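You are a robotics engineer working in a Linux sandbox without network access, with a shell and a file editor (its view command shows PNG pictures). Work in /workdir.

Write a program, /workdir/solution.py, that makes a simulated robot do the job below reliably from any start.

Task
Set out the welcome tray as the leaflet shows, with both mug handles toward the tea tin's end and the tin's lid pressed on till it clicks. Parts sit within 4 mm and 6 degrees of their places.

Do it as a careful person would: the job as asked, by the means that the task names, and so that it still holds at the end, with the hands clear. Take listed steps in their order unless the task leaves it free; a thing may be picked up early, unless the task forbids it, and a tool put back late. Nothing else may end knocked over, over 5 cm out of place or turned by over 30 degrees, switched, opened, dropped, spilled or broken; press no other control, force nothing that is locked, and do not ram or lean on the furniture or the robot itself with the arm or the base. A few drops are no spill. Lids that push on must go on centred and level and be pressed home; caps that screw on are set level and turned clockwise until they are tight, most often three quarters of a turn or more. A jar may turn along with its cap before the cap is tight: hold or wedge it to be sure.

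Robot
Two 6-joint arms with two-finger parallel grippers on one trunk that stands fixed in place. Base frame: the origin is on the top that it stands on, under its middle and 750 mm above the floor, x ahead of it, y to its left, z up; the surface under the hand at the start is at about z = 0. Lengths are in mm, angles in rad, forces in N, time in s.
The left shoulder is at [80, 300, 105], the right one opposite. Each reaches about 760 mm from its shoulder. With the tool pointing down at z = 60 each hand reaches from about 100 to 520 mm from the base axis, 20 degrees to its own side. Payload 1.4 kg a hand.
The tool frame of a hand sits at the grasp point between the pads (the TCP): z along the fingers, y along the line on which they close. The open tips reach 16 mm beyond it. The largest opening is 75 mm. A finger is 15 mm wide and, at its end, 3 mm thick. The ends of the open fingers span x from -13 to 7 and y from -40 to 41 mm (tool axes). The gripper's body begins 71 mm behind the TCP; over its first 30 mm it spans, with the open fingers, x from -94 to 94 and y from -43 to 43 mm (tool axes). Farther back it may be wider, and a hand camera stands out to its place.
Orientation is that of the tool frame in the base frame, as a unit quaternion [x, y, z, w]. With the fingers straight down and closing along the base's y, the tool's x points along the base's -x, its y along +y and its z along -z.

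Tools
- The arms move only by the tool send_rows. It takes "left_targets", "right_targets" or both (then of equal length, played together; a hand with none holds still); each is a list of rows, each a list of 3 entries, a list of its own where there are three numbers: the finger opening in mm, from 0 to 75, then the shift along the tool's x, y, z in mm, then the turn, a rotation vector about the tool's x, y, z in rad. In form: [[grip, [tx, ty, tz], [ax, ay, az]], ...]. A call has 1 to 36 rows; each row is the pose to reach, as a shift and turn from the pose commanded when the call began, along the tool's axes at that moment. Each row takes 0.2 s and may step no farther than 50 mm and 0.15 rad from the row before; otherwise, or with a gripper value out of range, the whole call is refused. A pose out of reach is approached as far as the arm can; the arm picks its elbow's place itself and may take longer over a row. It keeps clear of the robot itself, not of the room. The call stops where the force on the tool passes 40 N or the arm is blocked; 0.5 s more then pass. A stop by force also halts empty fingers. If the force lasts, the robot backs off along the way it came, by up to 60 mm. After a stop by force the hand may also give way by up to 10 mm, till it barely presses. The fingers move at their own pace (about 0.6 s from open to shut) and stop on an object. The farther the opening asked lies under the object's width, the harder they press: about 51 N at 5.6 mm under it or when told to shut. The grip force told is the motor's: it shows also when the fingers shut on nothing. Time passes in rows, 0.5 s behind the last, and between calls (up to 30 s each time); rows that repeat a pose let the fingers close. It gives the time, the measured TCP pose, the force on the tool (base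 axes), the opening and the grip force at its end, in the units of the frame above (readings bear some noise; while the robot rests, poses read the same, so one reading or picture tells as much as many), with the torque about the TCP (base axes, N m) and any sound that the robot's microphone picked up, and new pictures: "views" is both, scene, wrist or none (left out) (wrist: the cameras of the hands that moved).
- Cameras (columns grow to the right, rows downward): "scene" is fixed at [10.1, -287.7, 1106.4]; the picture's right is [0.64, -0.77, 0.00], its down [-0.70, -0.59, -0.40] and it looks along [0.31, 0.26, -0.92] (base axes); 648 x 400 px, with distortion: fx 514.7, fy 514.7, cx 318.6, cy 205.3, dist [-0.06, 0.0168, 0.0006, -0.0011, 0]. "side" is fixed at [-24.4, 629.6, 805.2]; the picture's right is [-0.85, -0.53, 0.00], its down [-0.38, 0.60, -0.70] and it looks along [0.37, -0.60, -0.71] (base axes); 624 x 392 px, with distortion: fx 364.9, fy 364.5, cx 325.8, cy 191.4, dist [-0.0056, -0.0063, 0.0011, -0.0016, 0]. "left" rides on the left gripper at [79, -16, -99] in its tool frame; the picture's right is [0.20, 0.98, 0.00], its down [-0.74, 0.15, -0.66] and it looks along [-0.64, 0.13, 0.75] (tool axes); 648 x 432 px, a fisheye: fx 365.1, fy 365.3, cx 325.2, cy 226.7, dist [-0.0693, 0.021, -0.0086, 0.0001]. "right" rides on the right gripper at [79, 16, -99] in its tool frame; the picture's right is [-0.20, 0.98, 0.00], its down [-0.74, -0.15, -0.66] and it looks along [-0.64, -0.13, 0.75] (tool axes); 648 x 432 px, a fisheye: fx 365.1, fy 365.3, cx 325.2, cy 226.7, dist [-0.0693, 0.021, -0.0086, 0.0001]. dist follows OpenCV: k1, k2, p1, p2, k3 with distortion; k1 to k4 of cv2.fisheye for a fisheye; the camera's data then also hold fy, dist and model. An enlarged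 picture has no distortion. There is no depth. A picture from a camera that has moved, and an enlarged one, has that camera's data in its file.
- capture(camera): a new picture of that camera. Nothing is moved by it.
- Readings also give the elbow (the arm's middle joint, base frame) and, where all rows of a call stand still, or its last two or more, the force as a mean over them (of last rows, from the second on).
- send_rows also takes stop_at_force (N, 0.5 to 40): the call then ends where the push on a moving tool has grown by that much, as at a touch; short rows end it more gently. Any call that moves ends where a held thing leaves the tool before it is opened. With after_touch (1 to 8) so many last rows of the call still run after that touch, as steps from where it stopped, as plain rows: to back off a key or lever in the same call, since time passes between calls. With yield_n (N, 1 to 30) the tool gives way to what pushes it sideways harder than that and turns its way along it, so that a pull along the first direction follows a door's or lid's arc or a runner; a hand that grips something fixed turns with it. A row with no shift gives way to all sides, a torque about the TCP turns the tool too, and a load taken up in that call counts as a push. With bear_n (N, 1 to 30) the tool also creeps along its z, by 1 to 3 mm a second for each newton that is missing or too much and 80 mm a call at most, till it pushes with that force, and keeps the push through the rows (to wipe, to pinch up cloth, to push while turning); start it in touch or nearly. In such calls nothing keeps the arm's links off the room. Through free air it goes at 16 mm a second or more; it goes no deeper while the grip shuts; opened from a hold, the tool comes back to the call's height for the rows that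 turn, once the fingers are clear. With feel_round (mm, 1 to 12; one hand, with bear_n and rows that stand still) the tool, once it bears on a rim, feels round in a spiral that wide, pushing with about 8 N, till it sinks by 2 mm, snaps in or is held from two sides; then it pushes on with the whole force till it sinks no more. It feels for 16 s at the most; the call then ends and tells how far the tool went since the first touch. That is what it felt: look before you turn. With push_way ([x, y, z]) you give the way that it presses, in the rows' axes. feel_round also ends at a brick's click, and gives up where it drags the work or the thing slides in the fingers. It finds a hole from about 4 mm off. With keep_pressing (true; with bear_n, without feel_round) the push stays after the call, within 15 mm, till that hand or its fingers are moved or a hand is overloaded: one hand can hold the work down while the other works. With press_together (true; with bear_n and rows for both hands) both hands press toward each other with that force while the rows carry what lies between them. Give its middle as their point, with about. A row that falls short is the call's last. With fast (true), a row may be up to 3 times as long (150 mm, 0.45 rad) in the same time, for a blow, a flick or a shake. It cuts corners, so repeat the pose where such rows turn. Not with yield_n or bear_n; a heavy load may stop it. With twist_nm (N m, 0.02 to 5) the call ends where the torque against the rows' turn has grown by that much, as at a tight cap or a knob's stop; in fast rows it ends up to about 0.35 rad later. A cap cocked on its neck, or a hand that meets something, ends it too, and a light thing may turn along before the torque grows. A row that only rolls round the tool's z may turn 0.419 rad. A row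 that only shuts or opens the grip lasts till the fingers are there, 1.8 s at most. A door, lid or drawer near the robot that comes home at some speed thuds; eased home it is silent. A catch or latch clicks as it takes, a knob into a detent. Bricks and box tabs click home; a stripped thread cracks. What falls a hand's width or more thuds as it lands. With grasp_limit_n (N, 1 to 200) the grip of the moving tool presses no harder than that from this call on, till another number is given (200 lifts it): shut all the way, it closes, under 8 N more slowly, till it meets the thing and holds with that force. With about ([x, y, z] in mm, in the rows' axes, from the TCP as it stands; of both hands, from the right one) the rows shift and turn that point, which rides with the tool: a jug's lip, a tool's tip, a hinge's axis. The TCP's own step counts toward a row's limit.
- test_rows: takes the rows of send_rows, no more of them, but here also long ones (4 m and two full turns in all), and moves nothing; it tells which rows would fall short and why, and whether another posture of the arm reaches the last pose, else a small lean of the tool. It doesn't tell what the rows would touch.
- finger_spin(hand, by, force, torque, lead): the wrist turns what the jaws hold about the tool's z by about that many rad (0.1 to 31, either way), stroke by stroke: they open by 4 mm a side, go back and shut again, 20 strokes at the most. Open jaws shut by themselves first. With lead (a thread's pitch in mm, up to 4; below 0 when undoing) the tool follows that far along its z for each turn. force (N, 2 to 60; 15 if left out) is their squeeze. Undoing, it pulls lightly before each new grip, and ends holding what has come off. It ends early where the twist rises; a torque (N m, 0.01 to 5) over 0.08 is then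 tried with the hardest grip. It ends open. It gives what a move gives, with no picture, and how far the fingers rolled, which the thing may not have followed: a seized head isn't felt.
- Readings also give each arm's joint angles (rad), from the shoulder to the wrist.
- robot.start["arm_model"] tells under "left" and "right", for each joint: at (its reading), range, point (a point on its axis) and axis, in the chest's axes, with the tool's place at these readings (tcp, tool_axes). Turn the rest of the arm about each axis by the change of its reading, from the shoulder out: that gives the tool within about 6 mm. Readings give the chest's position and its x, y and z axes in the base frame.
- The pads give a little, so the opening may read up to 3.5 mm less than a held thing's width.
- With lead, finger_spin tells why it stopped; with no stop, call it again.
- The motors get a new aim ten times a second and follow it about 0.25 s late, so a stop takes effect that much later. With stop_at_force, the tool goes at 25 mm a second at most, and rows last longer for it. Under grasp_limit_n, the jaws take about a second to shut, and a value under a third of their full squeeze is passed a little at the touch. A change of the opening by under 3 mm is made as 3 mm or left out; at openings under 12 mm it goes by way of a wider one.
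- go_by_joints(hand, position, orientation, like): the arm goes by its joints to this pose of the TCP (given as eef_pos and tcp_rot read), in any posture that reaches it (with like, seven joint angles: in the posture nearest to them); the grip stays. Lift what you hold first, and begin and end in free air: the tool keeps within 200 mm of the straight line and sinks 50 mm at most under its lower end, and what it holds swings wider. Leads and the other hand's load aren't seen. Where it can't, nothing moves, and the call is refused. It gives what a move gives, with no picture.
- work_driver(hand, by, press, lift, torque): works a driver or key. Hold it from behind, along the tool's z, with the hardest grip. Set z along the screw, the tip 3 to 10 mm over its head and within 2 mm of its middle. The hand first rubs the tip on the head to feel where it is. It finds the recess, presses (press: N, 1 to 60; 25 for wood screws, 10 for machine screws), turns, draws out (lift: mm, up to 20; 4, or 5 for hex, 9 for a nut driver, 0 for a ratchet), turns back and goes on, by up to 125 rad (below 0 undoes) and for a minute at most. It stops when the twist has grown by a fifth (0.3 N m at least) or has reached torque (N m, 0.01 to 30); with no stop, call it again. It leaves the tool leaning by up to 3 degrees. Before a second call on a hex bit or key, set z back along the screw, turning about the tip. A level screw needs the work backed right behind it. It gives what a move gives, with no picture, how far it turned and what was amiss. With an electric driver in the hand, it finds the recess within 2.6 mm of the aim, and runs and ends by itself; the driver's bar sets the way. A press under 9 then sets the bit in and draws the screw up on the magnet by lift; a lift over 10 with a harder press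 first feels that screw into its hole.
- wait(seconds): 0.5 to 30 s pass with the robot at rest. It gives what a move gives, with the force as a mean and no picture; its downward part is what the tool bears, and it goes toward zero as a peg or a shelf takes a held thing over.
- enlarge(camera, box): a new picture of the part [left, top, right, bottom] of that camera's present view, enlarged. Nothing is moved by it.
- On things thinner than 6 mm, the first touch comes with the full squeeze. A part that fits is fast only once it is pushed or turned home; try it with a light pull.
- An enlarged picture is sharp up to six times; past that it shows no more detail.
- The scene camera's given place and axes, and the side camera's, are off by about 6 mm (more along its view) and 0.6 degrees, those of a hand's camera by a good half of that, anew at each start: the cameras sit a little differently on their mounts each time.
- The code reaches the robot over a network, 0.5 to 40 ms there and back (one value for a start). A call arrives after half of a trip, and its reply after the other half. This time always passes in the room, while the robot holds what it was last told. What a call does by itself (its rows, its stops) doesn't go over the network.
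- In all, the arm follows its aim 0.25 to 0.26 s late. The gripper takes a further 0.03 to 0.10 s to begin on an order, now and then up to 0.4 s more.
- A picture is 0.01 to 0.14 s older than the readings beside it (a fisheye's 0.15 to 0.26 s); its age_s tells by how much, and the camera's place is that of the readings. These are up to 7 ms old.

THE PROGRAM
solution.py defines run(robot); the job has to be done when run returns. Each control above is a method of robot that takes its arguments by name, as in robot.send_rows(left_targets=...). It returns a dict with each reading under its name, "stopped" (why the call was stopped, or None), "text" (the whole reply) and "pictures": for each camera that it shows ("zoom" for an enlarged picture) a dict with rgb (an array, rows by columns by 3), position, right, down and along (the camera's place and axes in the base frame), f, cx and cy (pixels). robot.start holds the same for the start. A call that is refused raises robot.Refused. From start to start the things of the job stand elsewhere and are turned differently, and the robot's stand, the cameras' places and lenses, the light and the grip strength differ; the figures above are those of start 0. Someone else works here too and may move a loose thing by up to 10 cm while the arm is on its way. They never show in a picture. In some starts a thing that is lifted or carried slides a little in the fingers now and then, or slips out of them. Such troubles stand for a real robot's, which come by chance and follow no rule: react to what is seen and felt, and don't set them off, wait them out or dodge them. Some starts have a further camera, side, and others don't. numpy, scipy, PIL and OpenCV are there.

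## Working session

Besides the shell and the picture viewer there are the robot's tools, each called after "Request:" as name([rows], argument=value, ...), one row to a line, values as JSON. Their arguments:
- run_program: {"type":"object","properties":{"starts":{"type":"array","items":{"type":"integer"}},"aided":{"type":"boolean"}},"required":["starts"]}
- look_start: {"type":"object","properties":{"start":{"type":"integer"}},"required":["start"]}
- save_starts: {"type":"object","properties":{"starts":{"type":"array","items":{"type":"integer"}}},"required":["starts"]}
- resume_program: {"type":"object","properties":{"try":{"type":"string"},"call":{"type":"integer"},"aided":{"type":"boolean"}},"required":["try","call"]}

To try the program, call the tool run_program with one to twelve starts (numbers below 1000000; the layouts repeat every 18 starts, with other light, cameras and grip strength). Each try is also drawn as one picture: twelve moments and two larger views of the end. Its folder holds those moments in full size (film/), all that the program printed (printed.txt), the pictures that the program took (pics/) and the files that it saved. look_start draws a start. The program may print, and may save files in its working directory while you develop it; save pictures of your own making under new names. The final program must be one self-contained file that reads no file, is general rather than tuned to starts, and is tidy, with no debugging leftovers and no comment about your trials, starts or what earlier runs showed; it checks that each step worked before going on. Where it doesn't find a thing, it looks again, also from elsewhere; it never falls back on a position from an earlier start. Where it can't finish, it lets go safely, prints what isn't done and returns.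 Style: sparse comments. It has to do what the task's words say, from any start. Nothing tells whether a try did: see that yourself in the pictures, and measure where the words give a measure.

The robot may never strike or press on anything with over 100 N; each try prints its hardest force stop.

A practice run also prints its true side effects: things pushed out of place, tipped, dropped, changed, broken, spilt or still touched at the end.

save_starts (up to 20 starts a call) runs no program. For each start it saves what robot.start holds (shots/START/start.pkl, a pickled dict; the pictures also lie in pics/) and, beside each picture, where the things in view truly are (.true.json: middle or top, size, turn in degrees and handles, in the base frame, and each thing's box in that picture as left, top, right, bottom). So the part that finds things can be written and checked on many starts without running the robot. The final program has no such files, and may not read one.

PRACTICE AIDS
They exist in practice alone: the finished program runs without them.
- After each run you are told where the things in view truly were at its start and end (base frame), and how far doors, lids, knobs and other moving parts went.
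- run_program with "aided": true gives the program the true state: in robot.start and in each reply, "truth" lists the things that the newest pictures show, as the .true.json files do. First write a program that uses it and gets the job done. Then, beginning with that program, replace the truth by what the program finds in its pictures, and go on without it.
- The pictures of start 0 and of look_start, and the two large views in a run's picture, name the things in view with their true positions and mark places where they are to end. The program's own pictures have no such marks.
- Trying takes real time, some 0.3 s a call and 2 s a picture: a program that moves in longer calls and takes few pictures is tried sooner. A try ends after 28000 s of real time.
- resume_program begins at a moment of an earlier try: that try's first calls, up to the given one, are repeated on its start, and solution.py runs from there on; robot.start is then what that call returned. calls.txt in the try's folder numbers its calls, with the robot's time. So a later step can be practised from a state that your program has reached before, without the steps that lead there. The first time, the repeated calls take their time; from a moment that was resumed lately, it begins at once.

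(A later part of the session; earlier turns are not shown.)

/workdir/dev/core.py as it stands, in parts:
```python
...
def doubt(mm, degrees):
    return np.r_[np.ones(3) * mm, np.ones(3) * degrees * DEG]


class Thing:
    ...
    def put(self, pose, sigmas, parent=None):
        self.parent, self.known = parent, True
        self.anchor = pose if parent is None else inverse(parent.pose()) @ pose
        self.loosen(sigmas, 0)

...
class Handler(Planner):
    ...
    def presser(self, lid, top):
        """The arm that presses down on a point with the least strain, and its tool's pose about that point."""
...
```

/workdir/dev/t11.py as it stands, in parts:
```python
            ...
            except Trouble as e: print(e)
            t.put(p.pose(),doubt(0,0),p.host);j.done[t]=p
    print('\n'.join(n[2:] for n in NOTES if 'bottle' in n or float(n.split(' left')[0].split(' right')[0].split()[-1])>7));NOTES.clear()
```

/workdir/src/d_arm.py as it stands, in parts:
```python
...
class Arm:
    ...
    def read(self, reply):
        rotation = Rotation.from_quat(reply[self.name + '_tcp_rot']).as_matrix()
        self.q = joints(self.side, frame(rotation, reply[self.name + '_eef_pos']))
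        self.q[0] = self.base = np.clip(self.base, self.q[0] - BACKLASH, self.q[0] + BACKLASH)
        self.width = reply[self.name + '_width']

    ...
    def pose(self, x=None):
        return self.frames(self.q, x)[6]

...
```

```bash
cd /workdir && cat src/f_plan.py src/h_job.py
```

```text
# ---------------------------------------------------------------- grips and plans

class Grip:
    """A way to hold a round part: the tool's pose in the part's frame, before any turn about its axis."""

    def __init__(self, kind, width, tip, depth, tilt, play=9, cost=0.0):
        t = tilt * DEG
        drop = max(x * np.sin(t) for x in (7.6, -3)) + (16 - depth) * np.cos(t)
        self.pose = shift(z=tip + drop) @ turn(Y, -t) @ DOWN @ shift(z=-depth)
        self.width, self.opening = width, min(width + 2 * play, 75)
        self.cost = cost + abs(tilt - 15) / 30 + (9 - play) / 3 + 2 * (tilt < -30)
        steps = np.arange(20, 120, 4.0)
        tips = apply(self.pose @ shift(z=-steps), grid((-3, 7.6), [0], [16]))
        self.back = steps[(SHAPES[kind].distance(tips).min(1) > 16).argmax()]


ACROSS = (-90, -72, 72, 90)
GRIPS = {
    'bottle': [Grip('bottle', 27, 146, 6, t, 12) for t in range(5, 70, 10)]
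    + [Grip('bottle', 54, 74, depth, t, play, 2) for t in (50, 58, 66) for depth, play in ((5, 9), (9, 4))]
    + [Grip('bottle', 54, 66, 5, t, 9, 4) for t in (-50, *ACROSS)],
    'tin': [Grip('tin', 52, 36, 4, t) for t in range(-55, 70, 10)] + [Grip('tin', 52, 30, 5, t) for t in ACROSS],
    'tin lid': [Grip('tin lid', 55, 2.5, 10, t) for t in range(-25, 50, 10)],
    'mug': [Grip('mug', 68, 55, 4, t) for t in range(-55, 70, 10)] + [Grip('mug', 68, 40, 8, t) for t in ACROSS],
    'infuser': [Grip('infuser', 54, 60, 11, t) for t in range(-45, 70, 10)]
    + [Grip('infuser', 54, 16, 7, t) for t in (-105, -90, 90, 105)],
    'infuser lid': [Grip('infuser lid', 17, 15.5, 8, t, 12) for t in range(-25, 60, 10)],
}
WEIGHTS = {'bottle': 3.0, 'tin': 0.8, 'tin lid': 0.1, 'mug': 2.0, 'infuser': 0.5, 'infuser lid': 0.2}     # N
SPINS = turn(Z, np.arange(24) * 15 * DEG)
FALLEN = 40 * DEG
NOBODY = np.zeros((0, 3)), np.zeros(0)


class Place:
    """Where a part is to stand: a pose in the frame of its host, and how deep it goes in there."""

    def __init__(self, host, seat, depth):
        self.host, self.seat, self.depth = host, seat, depth

    def pose(self):
        return self.seat if self.host is None else self.host.pose() @ self.seat

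    def miss(self, thing):
        """How far a thing is off sideways, upward, in lean and about its axis."""
        T = inverse(self.pose()) @ thing.pose()
        return norm(apply(T, thing.shape.middle * [0, 0, 1])[:2]), T[2, 3], lean(T), 0 if thing.shape.symmetric else abs(heading(T))

    def has(self, thing):
        side, up, tilt, twist = self.miss(thing)
        return thing.known and side < 3.5 and abs(up) < 4.5 and tilt < 5 * DEG and twist < 3 * DEG


def hosts(thing):
    return [] if not isinstance(thing, Thing) else [thing] + hosts(thing.parent)


class Planner(Cell):
    def costs(self, arm, thing, pose, tools, lift, opening, back, skip=()):
        """What speaks against holding the thing at this pose with each of these tool poses."""
        stages = np.stack([tools, tools @ shift(z=-back), shift(z=lift) @ tools])
        Q = arm.solve(stages)
        room = leeway(Q).min(0)
        cost, fine = np.full(len(tools), np.inf), np.nonzero(room > 0.06)[0]
        if len(fine):
            gaps = self.gaps(arm, arm.bulk(Q[:, fine].reshape(-1, 6), opening), (thing,), NOBODY)
            gaps[:, 0] += self.floor
            gaps = gaps.reshape(3, len(fine), -1).min(0)
            if thing.shape.tube is not None:
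                hand = apply(inverse(pose), arm.bulk(Q[0, fine], opening)[0][:, -2 * len(FINGER_SKIN):])
                gaps = np.c_[gaps, norm(hand[:, :, None] - HANDLE, axis=-1).min((1, 2)) - 9]
            tight = np.maximum(14 - gaps, 0) ** 2 / 25 + np.maximum(3 - gaps, 0) * 3
            cost[fine] = np.where(gaps.min(1) > -3, tight.sum(1), np.inf) \
                + np.maximum(0.25 - room[fine], 0) ** 2 * 60 + np.abs(Q[0, fine, 4:]) @ [0.8, 0.4]
        return cost

    def table(self, arm, thing, pose, depth):
        """The costs of all grips and spins."""
        grips, spins, fallen = GRIPS[thing.kind], SPINS, lean(pose) > FALLEN
        if thing.shape.symmetric and fallen:
            spins = turn(Z, np.arctan2(pose[2, 1], pose[2, 0]) + grid((0, 180), range(-35, 36, 5)).sum(1) * DEG)
        tools = np.array([pose @ spins @ g.pose for g in grips])
        cost = np.array([self.costs(arm, thing, pose, T, depth + 18, g.opening, g.back) for g, T in zip(grips, tools)])
        if fallen:
            cost[[g.pose[2, 3] > 140 for g in grips]] = np.inf
            cost += 12 * np.abs(tools[..., 2, 1])
        return cost, tools

    def best(self, thing, first, second):
        """The cheapest way to carry a thing between two tables of costs: cost, arm, grip and the first tool pose."""
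        plans = []
        for arm in self.arms:
            (a, pick), (b, _) = first[arm], second[arm]
            for k, grip in enumerate(GRIPS[thing.kind]):
                i, j = (a[k].argmin(), b[k].argmin()) if thing.shape.symmetric else [(a[k] + b[k]).argmin()] * 2
                plans.append((a[k, i] + b[k, j] + grip.cost, arm, grip, pick[k, i]))
        return min(plans, key=lambda plan: plan[0])

    def free_spots(self, thing, near, radius):
        """Level spots with room round them, the nearest first."""
        spots = grid(np.arange(160, 461, 20), np.arange(-440, 441, 20), [0])
        good = TRUNK.distance(spots + [0, 0, 50]) > radius + 40
        for other in self.known():
            local = apply(inverse(other.pose()), spots + [0, 0, 12])
            inside = (other.shape.size[:2] / 2 - np.abs(local[:, :2])).min(1)
            if other.kind == 'board':
                good &= np.abs(inside) > radius + 8
                spots[inside > 0, 2] = TOPS['board']
            elif not other.rides_on(thing):
                good &= other.shape.distance(local) > radius + (15 if other.kind == 'tray' else 38)
        spots = spots[good]
        chosen = []
        for spot in spots[np.argsort(norm(spots[:, :2] - near[:2], axis=1))]:
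            if all(norm(spot - c) > 45 for c in chosen):
                chosen.append(spot)
        return chosen

    def stops(self, thing, near):
        """Places to put a thing by: upright or, if it has fallen, also lying another way."""
        shape, T = thing.shape, thing.pose()
        spots = self.free_spots(thing, near, shape.size[0] / 2)
        seats = [shift(*s) for s in spots[:10]] if shape.symmetric else [shift(*s) @ R for s in spots[:3] for R in SPINS[::2]]
        if lean(T) > FALLEN and len(shape.rests) > 1:
            flat = shape.rests[1] @ turn(Z, np.arctan2(T[2, 1], -T[2, 0]))
            flat = shift(*-apply(flat, shape.middle)[:2]) @ flat
            seats += [shift(*s) @ R @ flat for s in self.free_spots(thing, near, shape.size[2] / 2)[:3] for R in SPINS[2::4]]
        return [Place(None, seat, 0) for seat in seats]

    def plan(self, thing, place):
        """Arm, grip, tool pose and the place of the next carry; where no one grip does it, a place on the way."""
        def tables(pose, depth):
            return {arm: self.table(arm, thing, pose, depth) for arm in self.arms}

        seated = place.miss(thing)[0] < 12
        first, last = tables(thing.pose(), place.depth if seated else 8), tables(place.pose(), place.depth)
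        plans = [(*self.best(thing, first, last), place)]
        if plans[0][0] > 10 + sum(min(cost.min() for cost, _ in table.values()) for table in (first, last)):
            stops = self.stops(thing, (thing.middle() + place.pose()[:3, 3]) / 2)
            if not thing.shape.symmetric:
                stops += [Place(place.host, place.seat @ R, place.depth) for R in SPINS[2::2]]
            for stop in stops:
                middle = tables(stop.pose(), max(stop.depth, 8))
                cost, *rest = self.best(thing, first, middle)
                plans.append((cost + self.best(thing, middle, last)[0] + 6, *rest, stop))
        cost, *plan = min(plans, key=lambda plan: plan[0])
        note('plan', thing.kind, round(cost, 1), plan[0].name, 'direct' if plan[-1] is place else plan[-1].pose()[:3, 3], plan[0].solve(plan[2]) / DEG, GRIPS[thing.kind].index(plan[1]))
        if not np.isfinite(cost):
            raise Trouble(f'no grip reaches the {thing.kind} and its place')
        return plan


# ---------------------------------------------------------------- the job

class Job(Handler):
    def __init__(self, robot):
        super().__init__(robot)
        self.tray, self.leaflet = self.new('tray'), self.new('leaflet')
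        self.boards = [self.new('board'), self.new('board')]
        counts = {'bottle': 2, 'tin': 1, 'tin lid': 1, 'infuser lid': 2, 'mug': 2, 'infuser': 2}
        self.parts = {kind: [self.new(kind) for _ in range(n)] for kind, n in counts.items()}
        self.done = {}

    def rise(self, arm):
        """Straight up, leaning back as far as the height takes."""
        start, path = links(arm.side, arm.target)[6], []
        azimuth = turn(Z, arm.target[0])
        for up in np.linspace(0, max(240 - start[2, 3], 1), 9)[1:]:
            tips = azimuth @ turn(Y, -np.linspace(up / 250, 1, 30)) @ inverse(azimuth)
            q = joints(arm.side, shift(*start[:3, 3] + [0, 0, up]) @ tips @ frame(start[:3, :3], [0, 0, 0]))
            if (leeway(q) > 0.05).any():
                path.append(q[(leeway(q) > 0.05).argmax()])
        stops = [arm.target] + path
        self.drive(arm, np.vstack([between(a, b, arm.side, 25, 0.1) for a, b in zip(stops, stops[1:])]))

    def scan(self, arm, base, area, count):
        """Pictures of the tray or a board from several sides; these big things calibrate the arm."""
        views = []
        for _ in range(count):
            corner = base.shape.size[:2] / 2 + 25
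            targets = apply(base.pose(), patch(*-corner, *corner)) if base.known else patch(*area)
            self.go_and_see(arm, targets, (270, 430), (45, 85), [v.pose()[:3, 3] for v in views])
            views += self.look(arm)
            self.track(arm.jaws, views[-1:])
            if not base.known:
                self.find([base], views[-1:], area)
            for thing in sorted([self.tray, *self.boards], key=lambda t: t is not base):
                if thing.known:
                    self.track(thing, views[-1:])
        return views

    def survey(self):
        for move in (self.rise, self.park):
            for arm in self.arms:
                self.attempt(move, arm)
        middle, sides = (180, -260, 470, 260), [(200, 170, 490, 520), (200, -520, 490, -170)]
        views = self.overlook((150, -320, 720, 320))
        self.find([self.tray], views, middle)
        for arm, board, area in zip(self.arms, self.boards, sides):
            views += self.scan(arm, self.tray, middle, 3)
            views += self.overlook(np.add(area, (-60, -70, 60, 70)))
            self.find([board], views[-4:], area)
            views += self.scan(arm, board, area, 3)
            self.attempt(self.park, arm)
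        for turn_ in range(3):
            if not self.leaflet.known:
                self.find([self.leaflet], views, (450, -260, 700, 260))
            for kind, parts in self.parts.items():
                missing = [t for t in parts if not t.known]
                if missing:
                    self.find(missing, views, TABLE, None if turn_ or kind == 'bottle' else [UPRIGHT])
            if all(t.known for t in self.things) or turn_ == 2:
                break
            for arm, board, area in zip(self.arms, self.boards, sides):
                views += self.scan(arm, board, area, 2) + self.scan(arm, self.tray, middle, 1)
                self.attempt(self.park, arm)
        if not self.tray.known:
            raise Trouble('the tray is not to be found')
        for t in self.things: check('survey', t)  #D
        self.floor = LOW_FLOOR

    def steps(self):
        """The leaflet's steps: which kind of part goes to which places."""
        def rings(kind):
            places = [Place(self.tray, shift(x, y, TOPS['tray']), 11) for x, y in RINGS[kind]]
            source = np.mean([t.middle() for t in self.parts[kind]], 0)
            return kind, sorted(places, key=lambda p: -norm(p.pose()[:3, 3] - source))

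        def onto(kind, host, height, depth, play=0.0):
            """Where a part has play in its host, it makes up for some of the host's own miss."""
            misses = {t: (inverse(t.pose()) @ p.pose())[:2, 3] for t, p in self.done.items() if t.kind == host}
            return kind, [Place(t, shift(*np.clip(miss / 2, -play, play), height), depth) for t, miss in misses.items()]

        yield rings('bottle')
        yield rings('tin')
        yield onto('tin lid', 'tin', 60.5, 9.5)
        yield rings('mug')
        yield onto('infuser', 'mug', 30, 55, 0.8)
        yield onto('infuser lid', 'infuser', 62.7, 7)

    def choose(self, kind, place):
        """Of the loose parts of a kind, the nearest upright one."""
        loose = [t for t in self.parts[kind] if t not in self.done]
        return min(loose, key=lambda t: norm(t.middle() - place.pose()[:3, 3]) + 200 * lean(t.pose()) - 999 * t.known)

    def sits(self, thing, place):
        return self.clicks > 0 if thing.kind == 'tin lid' else place.has(thing)

    def carry(self, thing, place):
        if not thing.known:
            self.locate(thing, [place.pose()])
        if not self.sits(thing, place):
            arm, stop = self.pick(thing, place)
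            arrived = self.deliver(arm, stop) is place and (place.has(thing) or not thing.known)
            if arrived and thing.kind == 'tin lid' and not self.clicks:
                self.press(thing, place)

    def fill(self, thing, place):
        for _ in range(7):
            self.attempt(self.carry, thing, place)
            if any(arm.held for arm in self.arms):
                break
            if self.sits(thing, place):
                spin = turn(Z, heading(inverse(place.pose()) @ thing.pose()))
                middle = (thing if place.has(thing) else place).pose()[:2, 3]
                thing.put(frame((place.pose() @ spin)[:3, :3], [*middle, place.pose()[2, 3]]),
                          np.array([0.7, 0.7, 0.5, 0.003, 0.003, 0.02]), place.host)
                self.done[thing] = place
                return
        self.done.pop(thing, None)
        raise Trouble(f'the {thing.kind} does not get to its place')

    def review(self):
        """Looks over the finished tray from both sides; returns the parts that are not as they should be."""
        views = []
        for arm in self.arms:
            self.attempt(self.park, self.other(arm))
            self.go_and_see(arm, np.array([t.middle() for t in self.done]), (250, 400), (35, 70))
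            views += self.look(arm)
            self.standing(self.tray, views[-1:])
        amiss = []
        for thing, place in self.done.items():
            if thing.kind != 'tin lid':
                thing.known = self.follow(thing, views, thing.pose(), [doubt(0.7, 0.7), doubt(4, 4)], 0.3) is not False
                check('review', thing, None, place)
                if not place.has(thing):
                    amiss.append(thing)
        return amiss

    def work(self):
        self.survey()
        for kind, places in self.steps():
            for place in places:
                self.fill(self.choose(kind, place), place)
        for _ in range(3):
            amiss = self.review()
            if not amiss:
                return
            for thing in amiss:
                self.fill(thing, self.done[thing])

    def finish(self):
        """Frees and parks the hands and tells what is not done."""
        for arm in self.arms:
            if arm.held is not None:
                self.attempt(self.lay_down, arm)
            self.attempt(self.park, arm)
        undone = [t.kind for parts in self.parts.values() for t in parts if t not in self.done]
        print('Not in place: ' + ', '.join(undone) if undone else 'The tray is set out.')


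def run(robot):
    job = Job(robot)
    job.attempt(job.work)
    job.finish()
```

```bash
cd /workdir && cat src/g_hand.py
```

```text
# ---------------------------------------------------------------- finding, picking and placing

NUDGE = np.array([1, 1, 0.1, 0.002, 0.002, 0.02])
SLIDE = np.array([1, 0.2, 1, 0.004, 0.02, 0.01])


def patch(x0, y0, x1, y1, z=20):
    return grid(np.linspace(x0, x1, 5), np.linspace(y0, y1, 5), [z])


def around(spot, reach):
    return np.r_[np.maximum(spot[:2] - reach, TABLE[:2]), np.minimum(spot[:2] + reach, TABLE[2:])]


def hoop(pose, radius, *heights):
    return np.vstack([apply(pose @ SPINS[::3], np.array([radius, 0.0, z])) for z in heights])


def apart(shape, A, B):
    """How far a shape has moved between two poses; a turn that doesn't show doesn't count."""
    marks = np.array([(0, 0, 0), (0, 0, shape.size[2]), (shape.reach * (not shape.symmetric), 0, 0)])
    return norm(apply(A, marks) - apply(B, marks), axis=1).max()


class Handler(Planner):
    def park(self, arm):
        self.travel(arm, joints(arm.side, shift(250, 330 * arm.side, 260) @ turn(Y, -0.6) @ DOWN))

    def reach(self, arm, goal):
        """Travels to a pose, after parking the other arm if that is in the way."""
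        q, fresh = arm.solve(goal), set(self.fresh)
        if self.gaps(arm, self.bulk(arm, np.linspace(arm.target, q, 8)[1:]))[:, 2].min() < MARGIN - 5:
            self.park(self.other(arm))
            self.fresh = fresh
        self.travel(arm, q)

    # -- keeping track

    def follow(self, thing, views, about, doubts, least=0.36):
        """Tracks a thing that may have moved, allowing for ever more until it fits.

        True if it was seen, False if it is not there, None if it is out of sight.
        """
        before, best = self.kalman.P.copy(), None
        for level, sigmas in enumerate(doubts):
            thing.shake(about, sigmas)
            fit = Fit(thing, views, self.known())
            if best is None or fit.quality > best[0].quality + 0.04 * level:
                best = fit, self.kalman.P
            self.kalman.P = before.copy()
            if fit.quality > 0.6 or fit.support < 12:
                break
        fit, loosened = best
        note('follow', thing.kind, round(fit.quality, 2), round(fit.support), len(views))
        if fit.quality > least:
            self.kalman.P = loosened
            fit.commit()
            return True
        return False if fit.support > 40 and fit.quality < least - 0.08 else None

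    def standing(self, thing, views):
        if thing.parent is not None:
            return self.follow(thing, views, thing.pose(), [NUDGE * 0.2, NUDGE * 1.5])
        nudge = NUDGE * [1, 1, 1, 1, 1, 50 / thing.shape.reach]
        doubts = [nudge * 0.3, nudge * 5] + [doubt(3, 7)] * thing.shape.round
        return self.follow(thing, views, shift(*thing.pose()[:3, 3]), doubts)

    def in_hand(self, arm, views):
        if not arm.holds():
            raise Trouble(f'the {arm.held.kind} is not in the {arm.name} hand')
        return self.follow(arm.held, views, arm.pose(), [SLIDE * 0.7, SLIDE * 4, SLIDE * 12])

    def inspect(self, spot, views):
        """Checks that the loose parts round a spot are where they were."""
        views = views + self.overlook(around(spot, 190))
        for thing in self.loose():
            if thing.known and norm((thing.middle() - spot)[:2]) < 260:
                seen = self.standing(thing, views)
                thing.known = seen is not False
                if seen:
                    self.fresh.add(thing)
                if not seen: check('UNSEEN' if seen is None else 'GONE', thing)  #D

    def locate(self, thing, hints=()):
        """Looks for a thing that is not where it was, from ever more sides, farther round and in more poses."""
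        spot, views, eyes = thing.middle(), [], []
        thing.put(thing.pose(), doubt(0, 0))
        last, thing.known = thing.anchor, False
        for turn_, reach in enumerate((130, 130, 200, 300, 1000)):
            area = around(spot, reach)
            for arm in self.arms:
                part = np.clip(area, -np.inf, [520, 60, 520, 60]) if arm.side < 0 else np.clip(area, [0, -60, 0, -60], 520)
                if arm.held is None and part[3] - part[1] > 60:
                    far = min(2 * reach, 380)
                    self.go_and_see(arm, patch(*part), (far, far + 130), (45, 85), eyes)
                    views += self.look(arm)
                    eyes.append(views[-1].pose()[:3, 3])
            views += self.overlook(area)
            rests = [*thing.shape.rests] + [thing.shape.tipped(t) for t in (25, 50, 70, 110, 180) if turn_ and thing.shape.round]
            if len(eyes) > 1 and self.find([thing], views[-7:], area, rests, [last, *hints]):
                check('located', thing)
                return
            thing.anchor = last
        raise Trouble(f'the {thing.kind} is not to be found')

    # -- picking

    def approach(self, thing, place):
        """Brings an open hand before the thing; returns the arm, the tool's pose on the thing and the next stop."""
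        hopeless = []
        for _ in range(4):
            if not thing.known:
                self.locate(thing, [place.pose()])
            for other in self.loose():
                if not other.known and other not in hopeless and norm(other.middle() - thing.middle()) < 260:
                    hopeless += [] if self.attempt(self.locate, other) else [other]
            arm, grip, tool, stop = self.plan(thing, place)
            planned, missing = thing.pose(), len(self.known())
            arm.hold, arm.grip = grip, min(arm.grip, grip.opening)
            self.reach(arm, tool @ shift(z=-grip.back))
            self.set_grip(arm, grip.opening)
            thing.put(planned, doubt(1.5, 1)) if thing.parent is not None else thing.loosen(doubt(1.5, 1))
            self.inspect(thing.middle(), self.look(arm))
            thing.known = thing in self.fresh
            self.rest(thing)
            if len(self.known()) == missing and apart(thing.shape, thing.pose(), planned) < 12:
                return arm, inverse(planned) @ tool, stop
        raise Trouble(f'the {thing.kind} does not stay in sight')

    def pick(self, thing, place):
        """Takes a thing up so that it can be set down at place or on the way; returns the arm and where."""
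        arm, hold, stop = self.approach(thing, place)
        grip, arm.exit = arm.hold, arm.pose()
        within = min((grip.opening - grip.width) / 5, 1.5)
        for back in (grip.back - 10, 0):
            goal = thing.pose() @ hold @ shift(z=-back)
            self.glide(arm, goal, 5)
            self.settle(arm, goal, within)
            if not self.standing(thing, self.look(arm)):
                raise Trouble(f'the {thing.kind} is not between the fingers')
            check('approach', thing, arm)
            self.settle(arm, thing.pose() @ hold @ shift(z=-back), within)
        lift = 18 + (place.depth if place.miss(thing)[0] < 12 else 8)
        self.set_grip(arm, 0)
        note('width', thing.kind, arm.width)
        if not arm.holds():
            raise Trouble(f'the {arm.name} hand missed the {thing.kind}')
        local = inverse(arm.pose()) @ thing.pose()
        off = apply(local, np.array([0, 0, hold[2, 3]]))[1]
        thing.put(arm.pose() @ shift(y=-off) @ local, doubt(0.5, 0.5), arm)
        arm.held, arm.weight, arm.exit = thing, WEIGHTS[thing.kind], shift(z=lift) @ arm.pose()
        self.drive(arm, arm.target[None], -GRAVITY * arm.weight)
        self.withdraw(arm)
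        return arm, stop

    def withdraw(self, arm):
        if arm.exit is not None:
            goal, arm.exit = arm.exit, None
            self.glide(arm, goal, 5, force=-GRAVITY * arm.weight)

    # -- placing

    def post(self, arm, place, tool):
        """Sends the other arm to where it sees the place from the side."""
        postures = arm.solve(np.array([tool, shift(z=place.depth + 30) @ tool, tool @ shift(z=-arm.hold.back)]))
        points, radii = self.bulk(arm, np.vstack([postures, np.linspace(arm.target, postures[1], 5)]))
        targets = hoop(place.pose(), arm.held.shape.size[0] / 2 + 3, place.depth - 4, place.depth + 14)
        eye = (tool @ inverse(arm.pose()) @ arm.camera.pose())[:3, 3]
        return self.go_and_see(self.other(arm), targets, (170, 380), (22, 55), [eye, 2 * targets.mean(0) - eye],
                               (points.reshape(-1, 3), np.tile(radii, len(points))), (postures[0], arm.width))

    def check_hosts(self, arm, place, views):
        """Follows the tray and the things on it that make a place; true if the place was seen."""
        found = [self.standing(host, views) for host in hosts(place.host)[::-1]]
        if found and found[0] is False:
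            self.withdraw(arm)
            self.locate(hosts(place.host)[-1])
            raise Trouble('the tray has moved')
        return not found or found[-1]

    def watch(self, arm, place, views):
        """Follows the held thing and its place; true if both were seen."""
        return all([self.in_hand(arm, views), self.check_hosts(arm, place, views)])

    def spin_at(self, arm, place):
        """The best turn about its axis for the held thing at a place, or None if the hand doesn't fit there."""
        spins = SPINS if arm.held.shape.symmetric else SPINS[:1]
        tools = place.pose() @ spins @ inverse(arm.held.pose()) @ arm.pose()
        cost = self.costs(arm, arm.held, place.pose(), tools, place.depth + 18, arm.hold.opening, arm.hold.back)
        return spins[cost.argmin()] if np.isfinite(cost.min()) else None

    def set_down(self, arm, place):
        thing, spin = arm.held, self.spin_at(arm, place)
        if spin is None:
            raise Trouble(f'the {thing.kind} cannot be set down as it is held')

        def above(height):
            return shift(z=height) @ place.pose() @ spin @ inverse(thing.pose()) @ arm.pose()

        eyes = self.arms if place.host is not None and self.post(arm, place, above(0)) else [arm]
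        views = self.look(*eyes)
        self.watch(arm, place, views)
        self.inspect(thing.middle(), views)
        check('lifted', thing, arm)
        self.reach(arm, above(place.depth + 20))
        for height, within in ((20, 2.5), (5, 1)):
            for _ in range(4):
                self.settle(arm, above(place.depth + height), within)
                seen = self.watch(arm, place, self.look(*eyes))
                check('hover', thing, arm, place)
                if seen and apart(thing.shape, thing.pose(), shift(z=place.depth + height) @ place.pose()) < height / 2:
                    break
            else:
                raise Trouble(f'the {thing.kind} is not seen over its place')
            arm.exit = above(place.depth + 20)
            self.glide(arm, above(place.depth + 5), 5)
        self.settle(arm, above(place.depth + 5), 0.7)
        for height in (place.depth - 12, 5) if place.depth > 20 else ():
            self.glide(arm, above(height), 2.5)
            self.in_hand(arm, self.look(*eyes))
            check('sinking', thing, arm, place)
            if place.miss(thing)[0] > 6 or place.miss(thing)[1] > height + 7:
                raise Trouble(f'the {thing.kind} catches on the rim')
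            self.settle(arm, above(height), 0.5 + height / 40)
        self.glide(arm, above(1), 2.5)
        self.glide(arm, above(0), force=3 * GRAVITY)
        self.in_hand(arm, self.look(*eyes))
        check('down', thing, arm, place)
        if place.miss(thing)[1] > 4.5:
            raise Trouble(f'the {thing.kind} does not go into its place')
        self.let_go(arm, place.host)
        thing.known = bool(self.follow(thing, self.look(*eyes), thing.pose(), [doubt(1, 1), doubt(4, 4)], 0.27))
        check('released', thing, arm, place)

    def let_go(self, arm, host=None):
        thing = arm.held
        arm.way *= 0
        self.drive(arm, arm.q[None], np.zeros(3))
        thing.put(thing.pose(), doubt(0.5, 0.5), host)
        arm.held, arm.weight, arm.exit = None, 0.0, arm.pose() @ shift(z=-arm.hold.back)
        self.set_grip(arm, arm.hold.opening)
        self.withdraw(arm)

    def deliver(self, arm, place):
        """Sets the held thing down at its place or, failing that twice, at a free spot; returns where."""
        def places():
            yield from (place, place)
            stops = self.stops(arm.held, arm.held.middle())
            yield from itertools.islice((stop for stop in stops if self.spin_at(arm, stop) is not None), 3)

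        for stop in places():
            done = self.attempt(self.set_down, arm, stop)
            if arm.held is None:
                return stop if done else None
        raise Trouble(f'the {arm.held.kind} cannot be set down')

    def presser(self, lid, top):
        """The arm that presses down on a point with the least strain, and its tool's pose about that point."""
        tools = (SPINS[:, None] @ turn(Y, np.arange(-24, 25, 6) * DEG) @ DOWN @ shift(*-TIP)).reshape(-1, 4, 4)
        plans = []
        for arm in self.arms:
            Q = arm.solve(shift(*top) @ tools)
            strain = arm.strain(Q, 40 * GRAVITY)
            room = np.minimum(leeway(Q + strain) * 100, body_gap(*arm.bulk(Q + strain, 0)))
            cost = self.costs(arm, lid, lid.pose(), shift(*top + [0, 0, 10]) @ tools, 20, 0, 20) \
                + 100 * (strain ** 2).sum(1) + np.maximum(8 - room, 0) + 0.5 * np.abs(Q - arm.target).max(1)
            plans.append((cost.min(), arm, tools[cost.argmin()]))
        cost, arm, tool = min(plans, key=lambda plan: plan[0])
        note('presser', round(cost, 1), arm.name, 180 - lean(tool) / DEG, arm.strain(arm.solve(shift(*top) @ tool), 40 * GRAVITY) * 1000)
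        if not np.isfinite(cost):
            raise Trouble(f'no hand can press on the {lid.kind}')
        return arm, tool

    def press(self, lid, place):
        """Presses the middle of a lid with the shut fingers, ever harder until it clicks."""
        def top(height):
            return place.pose()[:3, 3] + [0, 0, lid.shape.size[2] + 1 + height]

        arm, tool = self.presser(lid, top(0))
        self.reach(arm, shift(*top(30)) @ tool)
        self.set_grip(arm, 0)
        self.check_hosts(arm, place, self.look(arm))
        arm.exit = arm.pose()
        self.glide(arm, shift(*top(7)) @ tool, 5)
        self.settle(arm, shift(*top(7)) @ tool, 1)
        self.glide(arm, shift(*top(0)) @ tool, 2.5)
        for force in range(6, 47, 5):
            self.drive(arm, np.tile(arm.target, (3, 1)), force * GRAVITY)
            if self.clicks:
                break
        note('press', force, apply(arm.pose(), TIP) - top(0))
        self.drive(arm, np.tile(arm.target, (4, 1)), np.zeros(3))
        self.withdraw(arm)
        if not self.clicks:
            raise Trouble(f'the {lid.kind} does not click')

    # -- setbacks

    def attempt(self, step, *arguments):
        """Runs a step; after a setback it frees the hands and returns False."""
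        try:
            step(*arguments)
            return True
        except Trouble as trouble:
            print(trouble)
            note('TROUBLE', trouble)
        for arm in self.arms:
            try:
                self.recover(arm)
            except Trouble as trouble:
                print(trouble)
        return False

    def recover(self, arm):
        """Notes what has been lost and takes the hand out of whatever it was in."""
        thing = arm.held
        if thing is not None and not arm.holds():
            thing.put(shift(*thing.middle()[:2], TOPS['tray']), doubt(0, 0))
            thing.known, arm.held, arm.weight = False, None, 0.0
            self.drive(arm, arm.target[None], np.zeros(3))
        elif thing is None and arm.exit is not None and arm.width > 5:
            self.set_grip(arm, arm.hold.opening)
        self.withdraw(arm)

    def lay_down(self, arm):
        """Lowers the held thing till it meets whatever is under it, and lets go."""
        for _ in range(100):
            skin = apply(arm.held.pose(), arm.held.shape.skin)
            under = [t.shape.distance(apply(inverse(t.pose()), skin)).min() for t in self.known() if not t.rides_on(arm)]
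            gap = min(skin[:, 2].min(), *under, 20)
            if gap < 2:
                break
            self.glide(arm, shift(z=-gap) @ arm.frames(arm.target)[6], 4)
        self.let_go(arm)
```

```bash
cd /workdir && cat src/z_debug.py nn.sh && cat dev/rp.py && ls runs | tail -30 && rm -f runs/01[0-4]*/log.pkl; du -sh runs
```

```text
import pickle as _pk, time as _tm, traceback as _tb
np.set_printoptions(precision=1, suppress=True, linewidth=200)
_run = run
LOG = []
NOTES = []
_NAME = {'tray': 'welcome tray', 'leaflet': 'tray leaflet', 'bottle': 'mineral water bottle', 'tin': 'tea tin', 'tin lid': 'tin lid',
         'mug': 'infuser mug', 'infuser': 'tea infuser', 'infuser lid': 'infuser lid', 'board': 'board'}
TRUTH = []


def note(*a):
    NOTES.append(f'{len(LOG)} ' + ' '.join(map(str, a)))


def _err(t):
    c = apply(t.pose(), np.array([15, 0, 42.5])) if t.kind == 'mug' else t.middle()
    L = [x for x in TRUTH if x['name'].endswith(_NAME[t.kind]) and 'centre' in x]
    if not L:
        return 'at', c
    x = min(L, key=lambda x: norm(c - x['centre']))
    return 'true', x['centre'], x['tilt'], 'err', c - x['centre'], round((heading(t.pose()) / DEG - x['yaw'] + 180) % 360 - 180 if t.kind in ('mug', 'tray') else lean(t.pose()) / DEG - x['tilt'], 1)


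def check(what, t, arm=None, place=None):
    out = [what, t.kind, *_err(t)] if t.known else [what, t.kind, 'MISSING']
    if place is not None:
        T = inverse(place.pose()) @ t.pose()
        out += ['| miss', t.pose()[:3, 3] - place.pose()[:3, 3], round(lean(T) / DEG, 1), round(place.miss(t)[3] / DEG, 1)]
        if place.host is not None:
            out += ['| host', *_err(place.host)[-2:]]
    if arm is not None:
        out += ['| lead', arm.lead * 1000]
    note(*out)


STATES = {}
_view_init, _look, _overlook = View.__init__, Cell.look, Cell.overlook


def _vi(s, picture, camera, postures):
    _view_init(s, picture, camera, postures)
    s.index = len(LOG) - 1


def _vset(s, d):
    _view_init(s, list(LOG[d['index']][2]['pictures'].values())[0], None, None)
    s.__dict__.update(d)


def shape_named(k):
    return OPEN_JAWS if k == 'jaws' else SHAPES[k]


def grip_named(k, i):
    return GRIPS[k][i]


def _snap(f):
    def g(s, *a):
        views = f(s, *a)
        s.all_views = getattr(s, 'all_views', []) + views if s.floor > 100 else []
        r, s.robot = s.robot, None
        if RECORD:
            _pk.dump((len(LOG), _pk.dumps((s, views))), RECORD)
        s.robot = r
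        return views
    return g


RECORD = False
View.__init__, View.__setstate__, Cell.look, Cell.overlook = _vi, _vset, _snap(_look), _snap(_overlook)
View.__getstate__ = lambda s: {k: v for k, v in s.__dict__.items() if k in ('camera', 'postures', 'frozen', 'index')}
Shape.__reduce__ = lambda s: (shape_named, (next((k for k, v in SHAPES.items() if v is s), 'jaws'),))
Grip.__reduce__ = lambda s: (grip_named, next((k, v.index(s)) for k, v in GRIPS.items() if s in v))


def _register():
    import sys, types
    if __name__ != 'core':
        m = types.ModuleType('core')
        m.__dict__.update(globals())
        sys.modules['core'] = m
        for v in list(globals().values()):
            if getattr(v, '__module__', None) == __name__ and isinstance(v, (type, types.FunctionType)):
                v.__module__ = 'core'


def load(run):
    f, log, states = open(f'/workdir/runs/{run}/log.pkl', 'rb'), [], {}
    start = _pk.load(f)
    if isinstance(start, tuple):
        return start
    while True:
        try:
            x = _pk.load(f)
        except Exception:
            return start, log, states
        log.append(x) if len(x) == 3 else states.update([x])


def state(run, call):
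    start, LOG[:], states = load(run)
    del LOG[call:]
    for _, _, out in LOG:
        _truth(out)
    return _pk.loads(states[call])


def _truth(out):
    for t in out.get('truth') or []:
        if 'centre' in t:
            TRUTH[:] = [x for x in TRUTH if not (x['name'] == t['name'] and 'centre' in x and norm(np.subtract(x['centre'], t['centre'])) < 30)] + [t]


class _Rec:
    def __init__(s, r):
        s._r, s.start, s.Refused = r, r.start, r.Refused
        TRUTH[:] = r.start.get('truth', [])

    def __getattr__(s, name):
        def call(**k):
            out = getattr(s._r, name)(**k)
            LOG.append(None)
            _pk.dump((name, k, out), RECORD)
            _truth(out)
            if out.get('stopped') or out.get('heard'):
                note('STOP/SOUND', out['stopped'], out.get('heard'))
            return out
        return call


def run(robot):
    global RECORD
    RECORD = open('log.pkl', 'wb')
    _pk.dump(robot.start, RECORD)
    _register()
    t0 = _tm.process_time()
    try:
        _run(_Rec(robot))
    except Exception:
        print(_tb.format_exc()[-700:])
    print('cpu', round(_tm.process_time() - t0), 'calls', len(LOG), 'MB', __import__('resource').getrusage(0).ru_maxrss // 1024)
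    open('notes.txt', 'w').write('\n'.join(NOTES) + '\n')
    RECORD.close()
#!/bin/sh
# nn.sh RUN FROM TO
awk -v a=$2 -v b=$3 '$1>=a && $1<=b' /workdir/runs/$1/notes.txt | grep -v " settle [012] " | sed 's/| lead.*//' | cut -c1-160
from t10 import *
import glob
def truth(s):
    T={}
    for f in glob.glob(f'shots/{s%18}/pics/*.true.json')+glob.glob(f'shots/{s%18+18}/pics/*.true.json'):
        for t in json.load(open(f))['things']:
            if 'centre' in t: T[t['name'],tuple(t['centre'])]=t
    return list(T.values())
NAME={'tray':'welcome tray','leaflet':'tray leaflet','bottle':'mineral water bottle','tin':'tea tin','tin lid':'tin lid','mug':'infuser mug','infuser':'tea infuser','infuser lid':'infuser lid','board':'board'}
def err(t,T):
    c=apply(t.pose(),np.array([15,0,42.5])) if t.kind=='mug' else t.middle()
    L=[x for x in T if x['name'].endswith(NAME[t.kind])]
    if not L: return np.zeros(3),0
    x=min(L,key=lambda x:norm(c-x['centre']))
    return c-x['centre'],((heading(t.pose())/DEG-x['yaw']+180)%360-180 if t.kind in('mug','tray') else lean(t.pose())/DEG-x['tilt'])
def survey(run,verbose=False,stop=None):
    start,log=pickle.load(open(f'runs/{run}/log.pkl','rb'));r=R();r.start=start;j=Job(r);V=[]
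    for name,k,out in log:
        if name in('send_rows','wait'):
            q=[a.q for a in j.arms]
            for a in j.arms:
                if a.name+'_targets' in k: a.freeze()
            j.hear(out)
            for a,q0 in zip(j.arms,q):
                if a.name+'_targets' in k: a.moved(np.abs(a.q-q0).max())
        elif name=='enlarge':
            V.append(j.view(out['pictures']['zoom'],j.scene))
            if len(V)==1: j.find([j.tray],V,(180,-260,470,260))
        elif name=='capture':
            a=j.arms[k['camera']=='right'];v=j.view(out['pictures'][a.name],a.camera);a.views.append(v);V.append(v)
            j.track(a.jaws,[v]);t0=time.time();f=Fit(j.tray,[v],j.known());p0=v.pose()
            if f.quality>.36: f.commit()
            if verbose: print(a.name,round(f.quality,2),round(f.support),(unscrew(inverse(p0)@v.pose())*[1,1,1,57,57,57]),f.sights and round(f.error@f.stiffness@f.error,1),round(time.time()-t0,2))
        if stop and len(V)>=stop: break
    return j,V
if __name__=='__main__':
    run=sys.argv[1];j,V=survey(run,True);T=truth(int(run.split('start')[1]))
    for a in j.arms: print(j.kalman.x[a.offsets]/DEG,j.kalman.x[a.give]/DEG,j.kalman.x[a.stand],j.kalman.x[a.camera.span][:3])
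    t0=time.time();j.find([j.leaflet],V,(450,-260,700,260));print(time.time()-t0)
    j.find(j.boards,V,(200,-520,480,520));print(time.time()-t0)
    for k,p in j.parts.items(): j.find(p,V,TABLE,None if k=='bottle' else [UPRIGHT]);print(k,time.time()-t0)
    for t in j.things:
        if t.known: f=Fit(t,V,j.known());print(t.kind,*err(t,T),round(f.quality,2),round(f.support),rate(t.shape,t.pose()[None],V).round(2)*100)
        else: print(t.kind,'MISSING')
    mont([cv2.resize(draw(v,j.known()),(648,432)) for v in V[8:]],'v/a.png',3,1)
011_start6
012_start6
012_start7
012_start9
013_start0
013_start1
013_start4
013_start6
013_start8
013_start9
014_start10
014_start11
014_start12
014_start13
014_start14
014_start15
014_start16
014_start17
014_start2
014_start3
014_start5
014_start9
015_start13
015_start14
015_start15
015_start17
015_start2
015_start3
015_start5
015_start9
2.5G	runs
```

```bash
cd /workdir && python3 - <<'E'
s=open('dev/t11.py').read()
s=s.replace("""            t.put(p.pose(),doubt(0,0),p.host);j.done[t]=p
""","""            t.put(p.pose(),doubt(0,0),p.host);j.done[t]=p
            if kind=='tin lid':
                try: j.presser(t,p.pose()[:3,3]+[0,0,16])
                except Trouble as e: print(e)
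""").replace("if 'bottle' in n or float(","if 'presser' in n or float(")
open('dev/t11.py','w').write(s)
E
(time python3 dev/t11.py 0 1 2 3 4 5 6 7 8 > /tmp/a.txt 2>&1) 2>&1 | grep real & python3 dev/t11.py 9 10 11 12 13 14 15 16 17 > /tmp/b.txt 2>&1; wait; cat /tmp/a.txt /tmp/b.txt | cut -c1-170
```

```text
real	0m43.066s
== 0 []
plan bottle 7.7 right direct [-44.4  33.7  82.2  63.4 -20.2  41.1] 11
presser 4.4 right 6.0 [  0.  135.8 118.  -62.5  -6.6   0.1]
== 1 []
plan bottle 31.8 right direct [ 39.   48.5  64.1  67.2  31.1 -46.5] 12
presser 4.5 right 6.0 [  0.  140.3 118.2 -61.8  12.9  -0.3]
== 2 []
presser 3.7 left 6.0 [  0.  126.7 117.9 -63.3   1.5  -0. ]
== 3 []
plan bottle 20.1 right direct [ 33.   28.2 101.4  37.9  36.4 -54.2] 12
presser 3.3 right 6.0 [  0.  103.9 117.7 -64.7   4.   -0.1]
== 4 ['leaflet']
presser 5.7 right 11.999999999999972 [  0.  178.5 132.2  48.8   3.5  -0.3]
== 5 []
plan bottle 8.7 right direct [-39.2  42.9  67.7  63.2 -23.3  45.9] 11
presser 3.9 right 6.0 [  0.  132.1 118.  -62.6  -9.3   0.2]
== 6 []
presser 4.2 right 6.0 [  0.  131.9 117.9 -62.9  -3.7   0.1]
== 7 []
presser 3.4 right 6.0 [  0.  108.2 117.7 -64.5  -1.8   0. ]
== 8 []
plan bottle 23.6 right direct [ 36.7  40.1  83.4  42.2  40.  -50.5] 12
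presser 4.2 right 6.0 [  0.  143.9 118.2 -61.9  -7.7   0.2]
== 9 ['leaflet']
presser 4.8 right 6.0 [  0.  160.1 118.5 -61.1  -1.7   0. ]
== 10 []
presser 4.3 right 6.0 [  0.  144.4 118.2 -62.1   2.7  -0.1]
== 11 []
presser 3.0 right 6.0 [  0.   83.7 117.7 -65.9  -7.4   0.1]
== 12 []
presser 4.2 right 6.0 [  0.  131.5 118.  -62.7   9.3  -0.2]
== 13 []
presser 4.1 left 6.0 [  0.  144.9 118.2 -62.1  -2.5   0.1]
== 14 []
presser 4.1 right 6.0 [  0.  129.2 117.9 -62.7 -10.3   0.2]
== 15 []
plan bottle 8.6 right direct [-39.3  42.5  68.4  63.  -23.3  45.8] 11
presser 3.9 right 6.0 [  0.  132.1 118.  -62.6  -9.3   0.2]
== 16 ['leaflet']
presser 4.2 right 6.0 [  0.  136.1 118.  -62.6  -4.    0.1]
== 17 ['leaflet']
plan bottle 7.6 right direct [-32.2  40.6  70.8  63.4 -19.7  54.1] 11
presser 4.7 right 6.0 [  0.  149.2 118.3 -61.8   2.6  -0.1]
```

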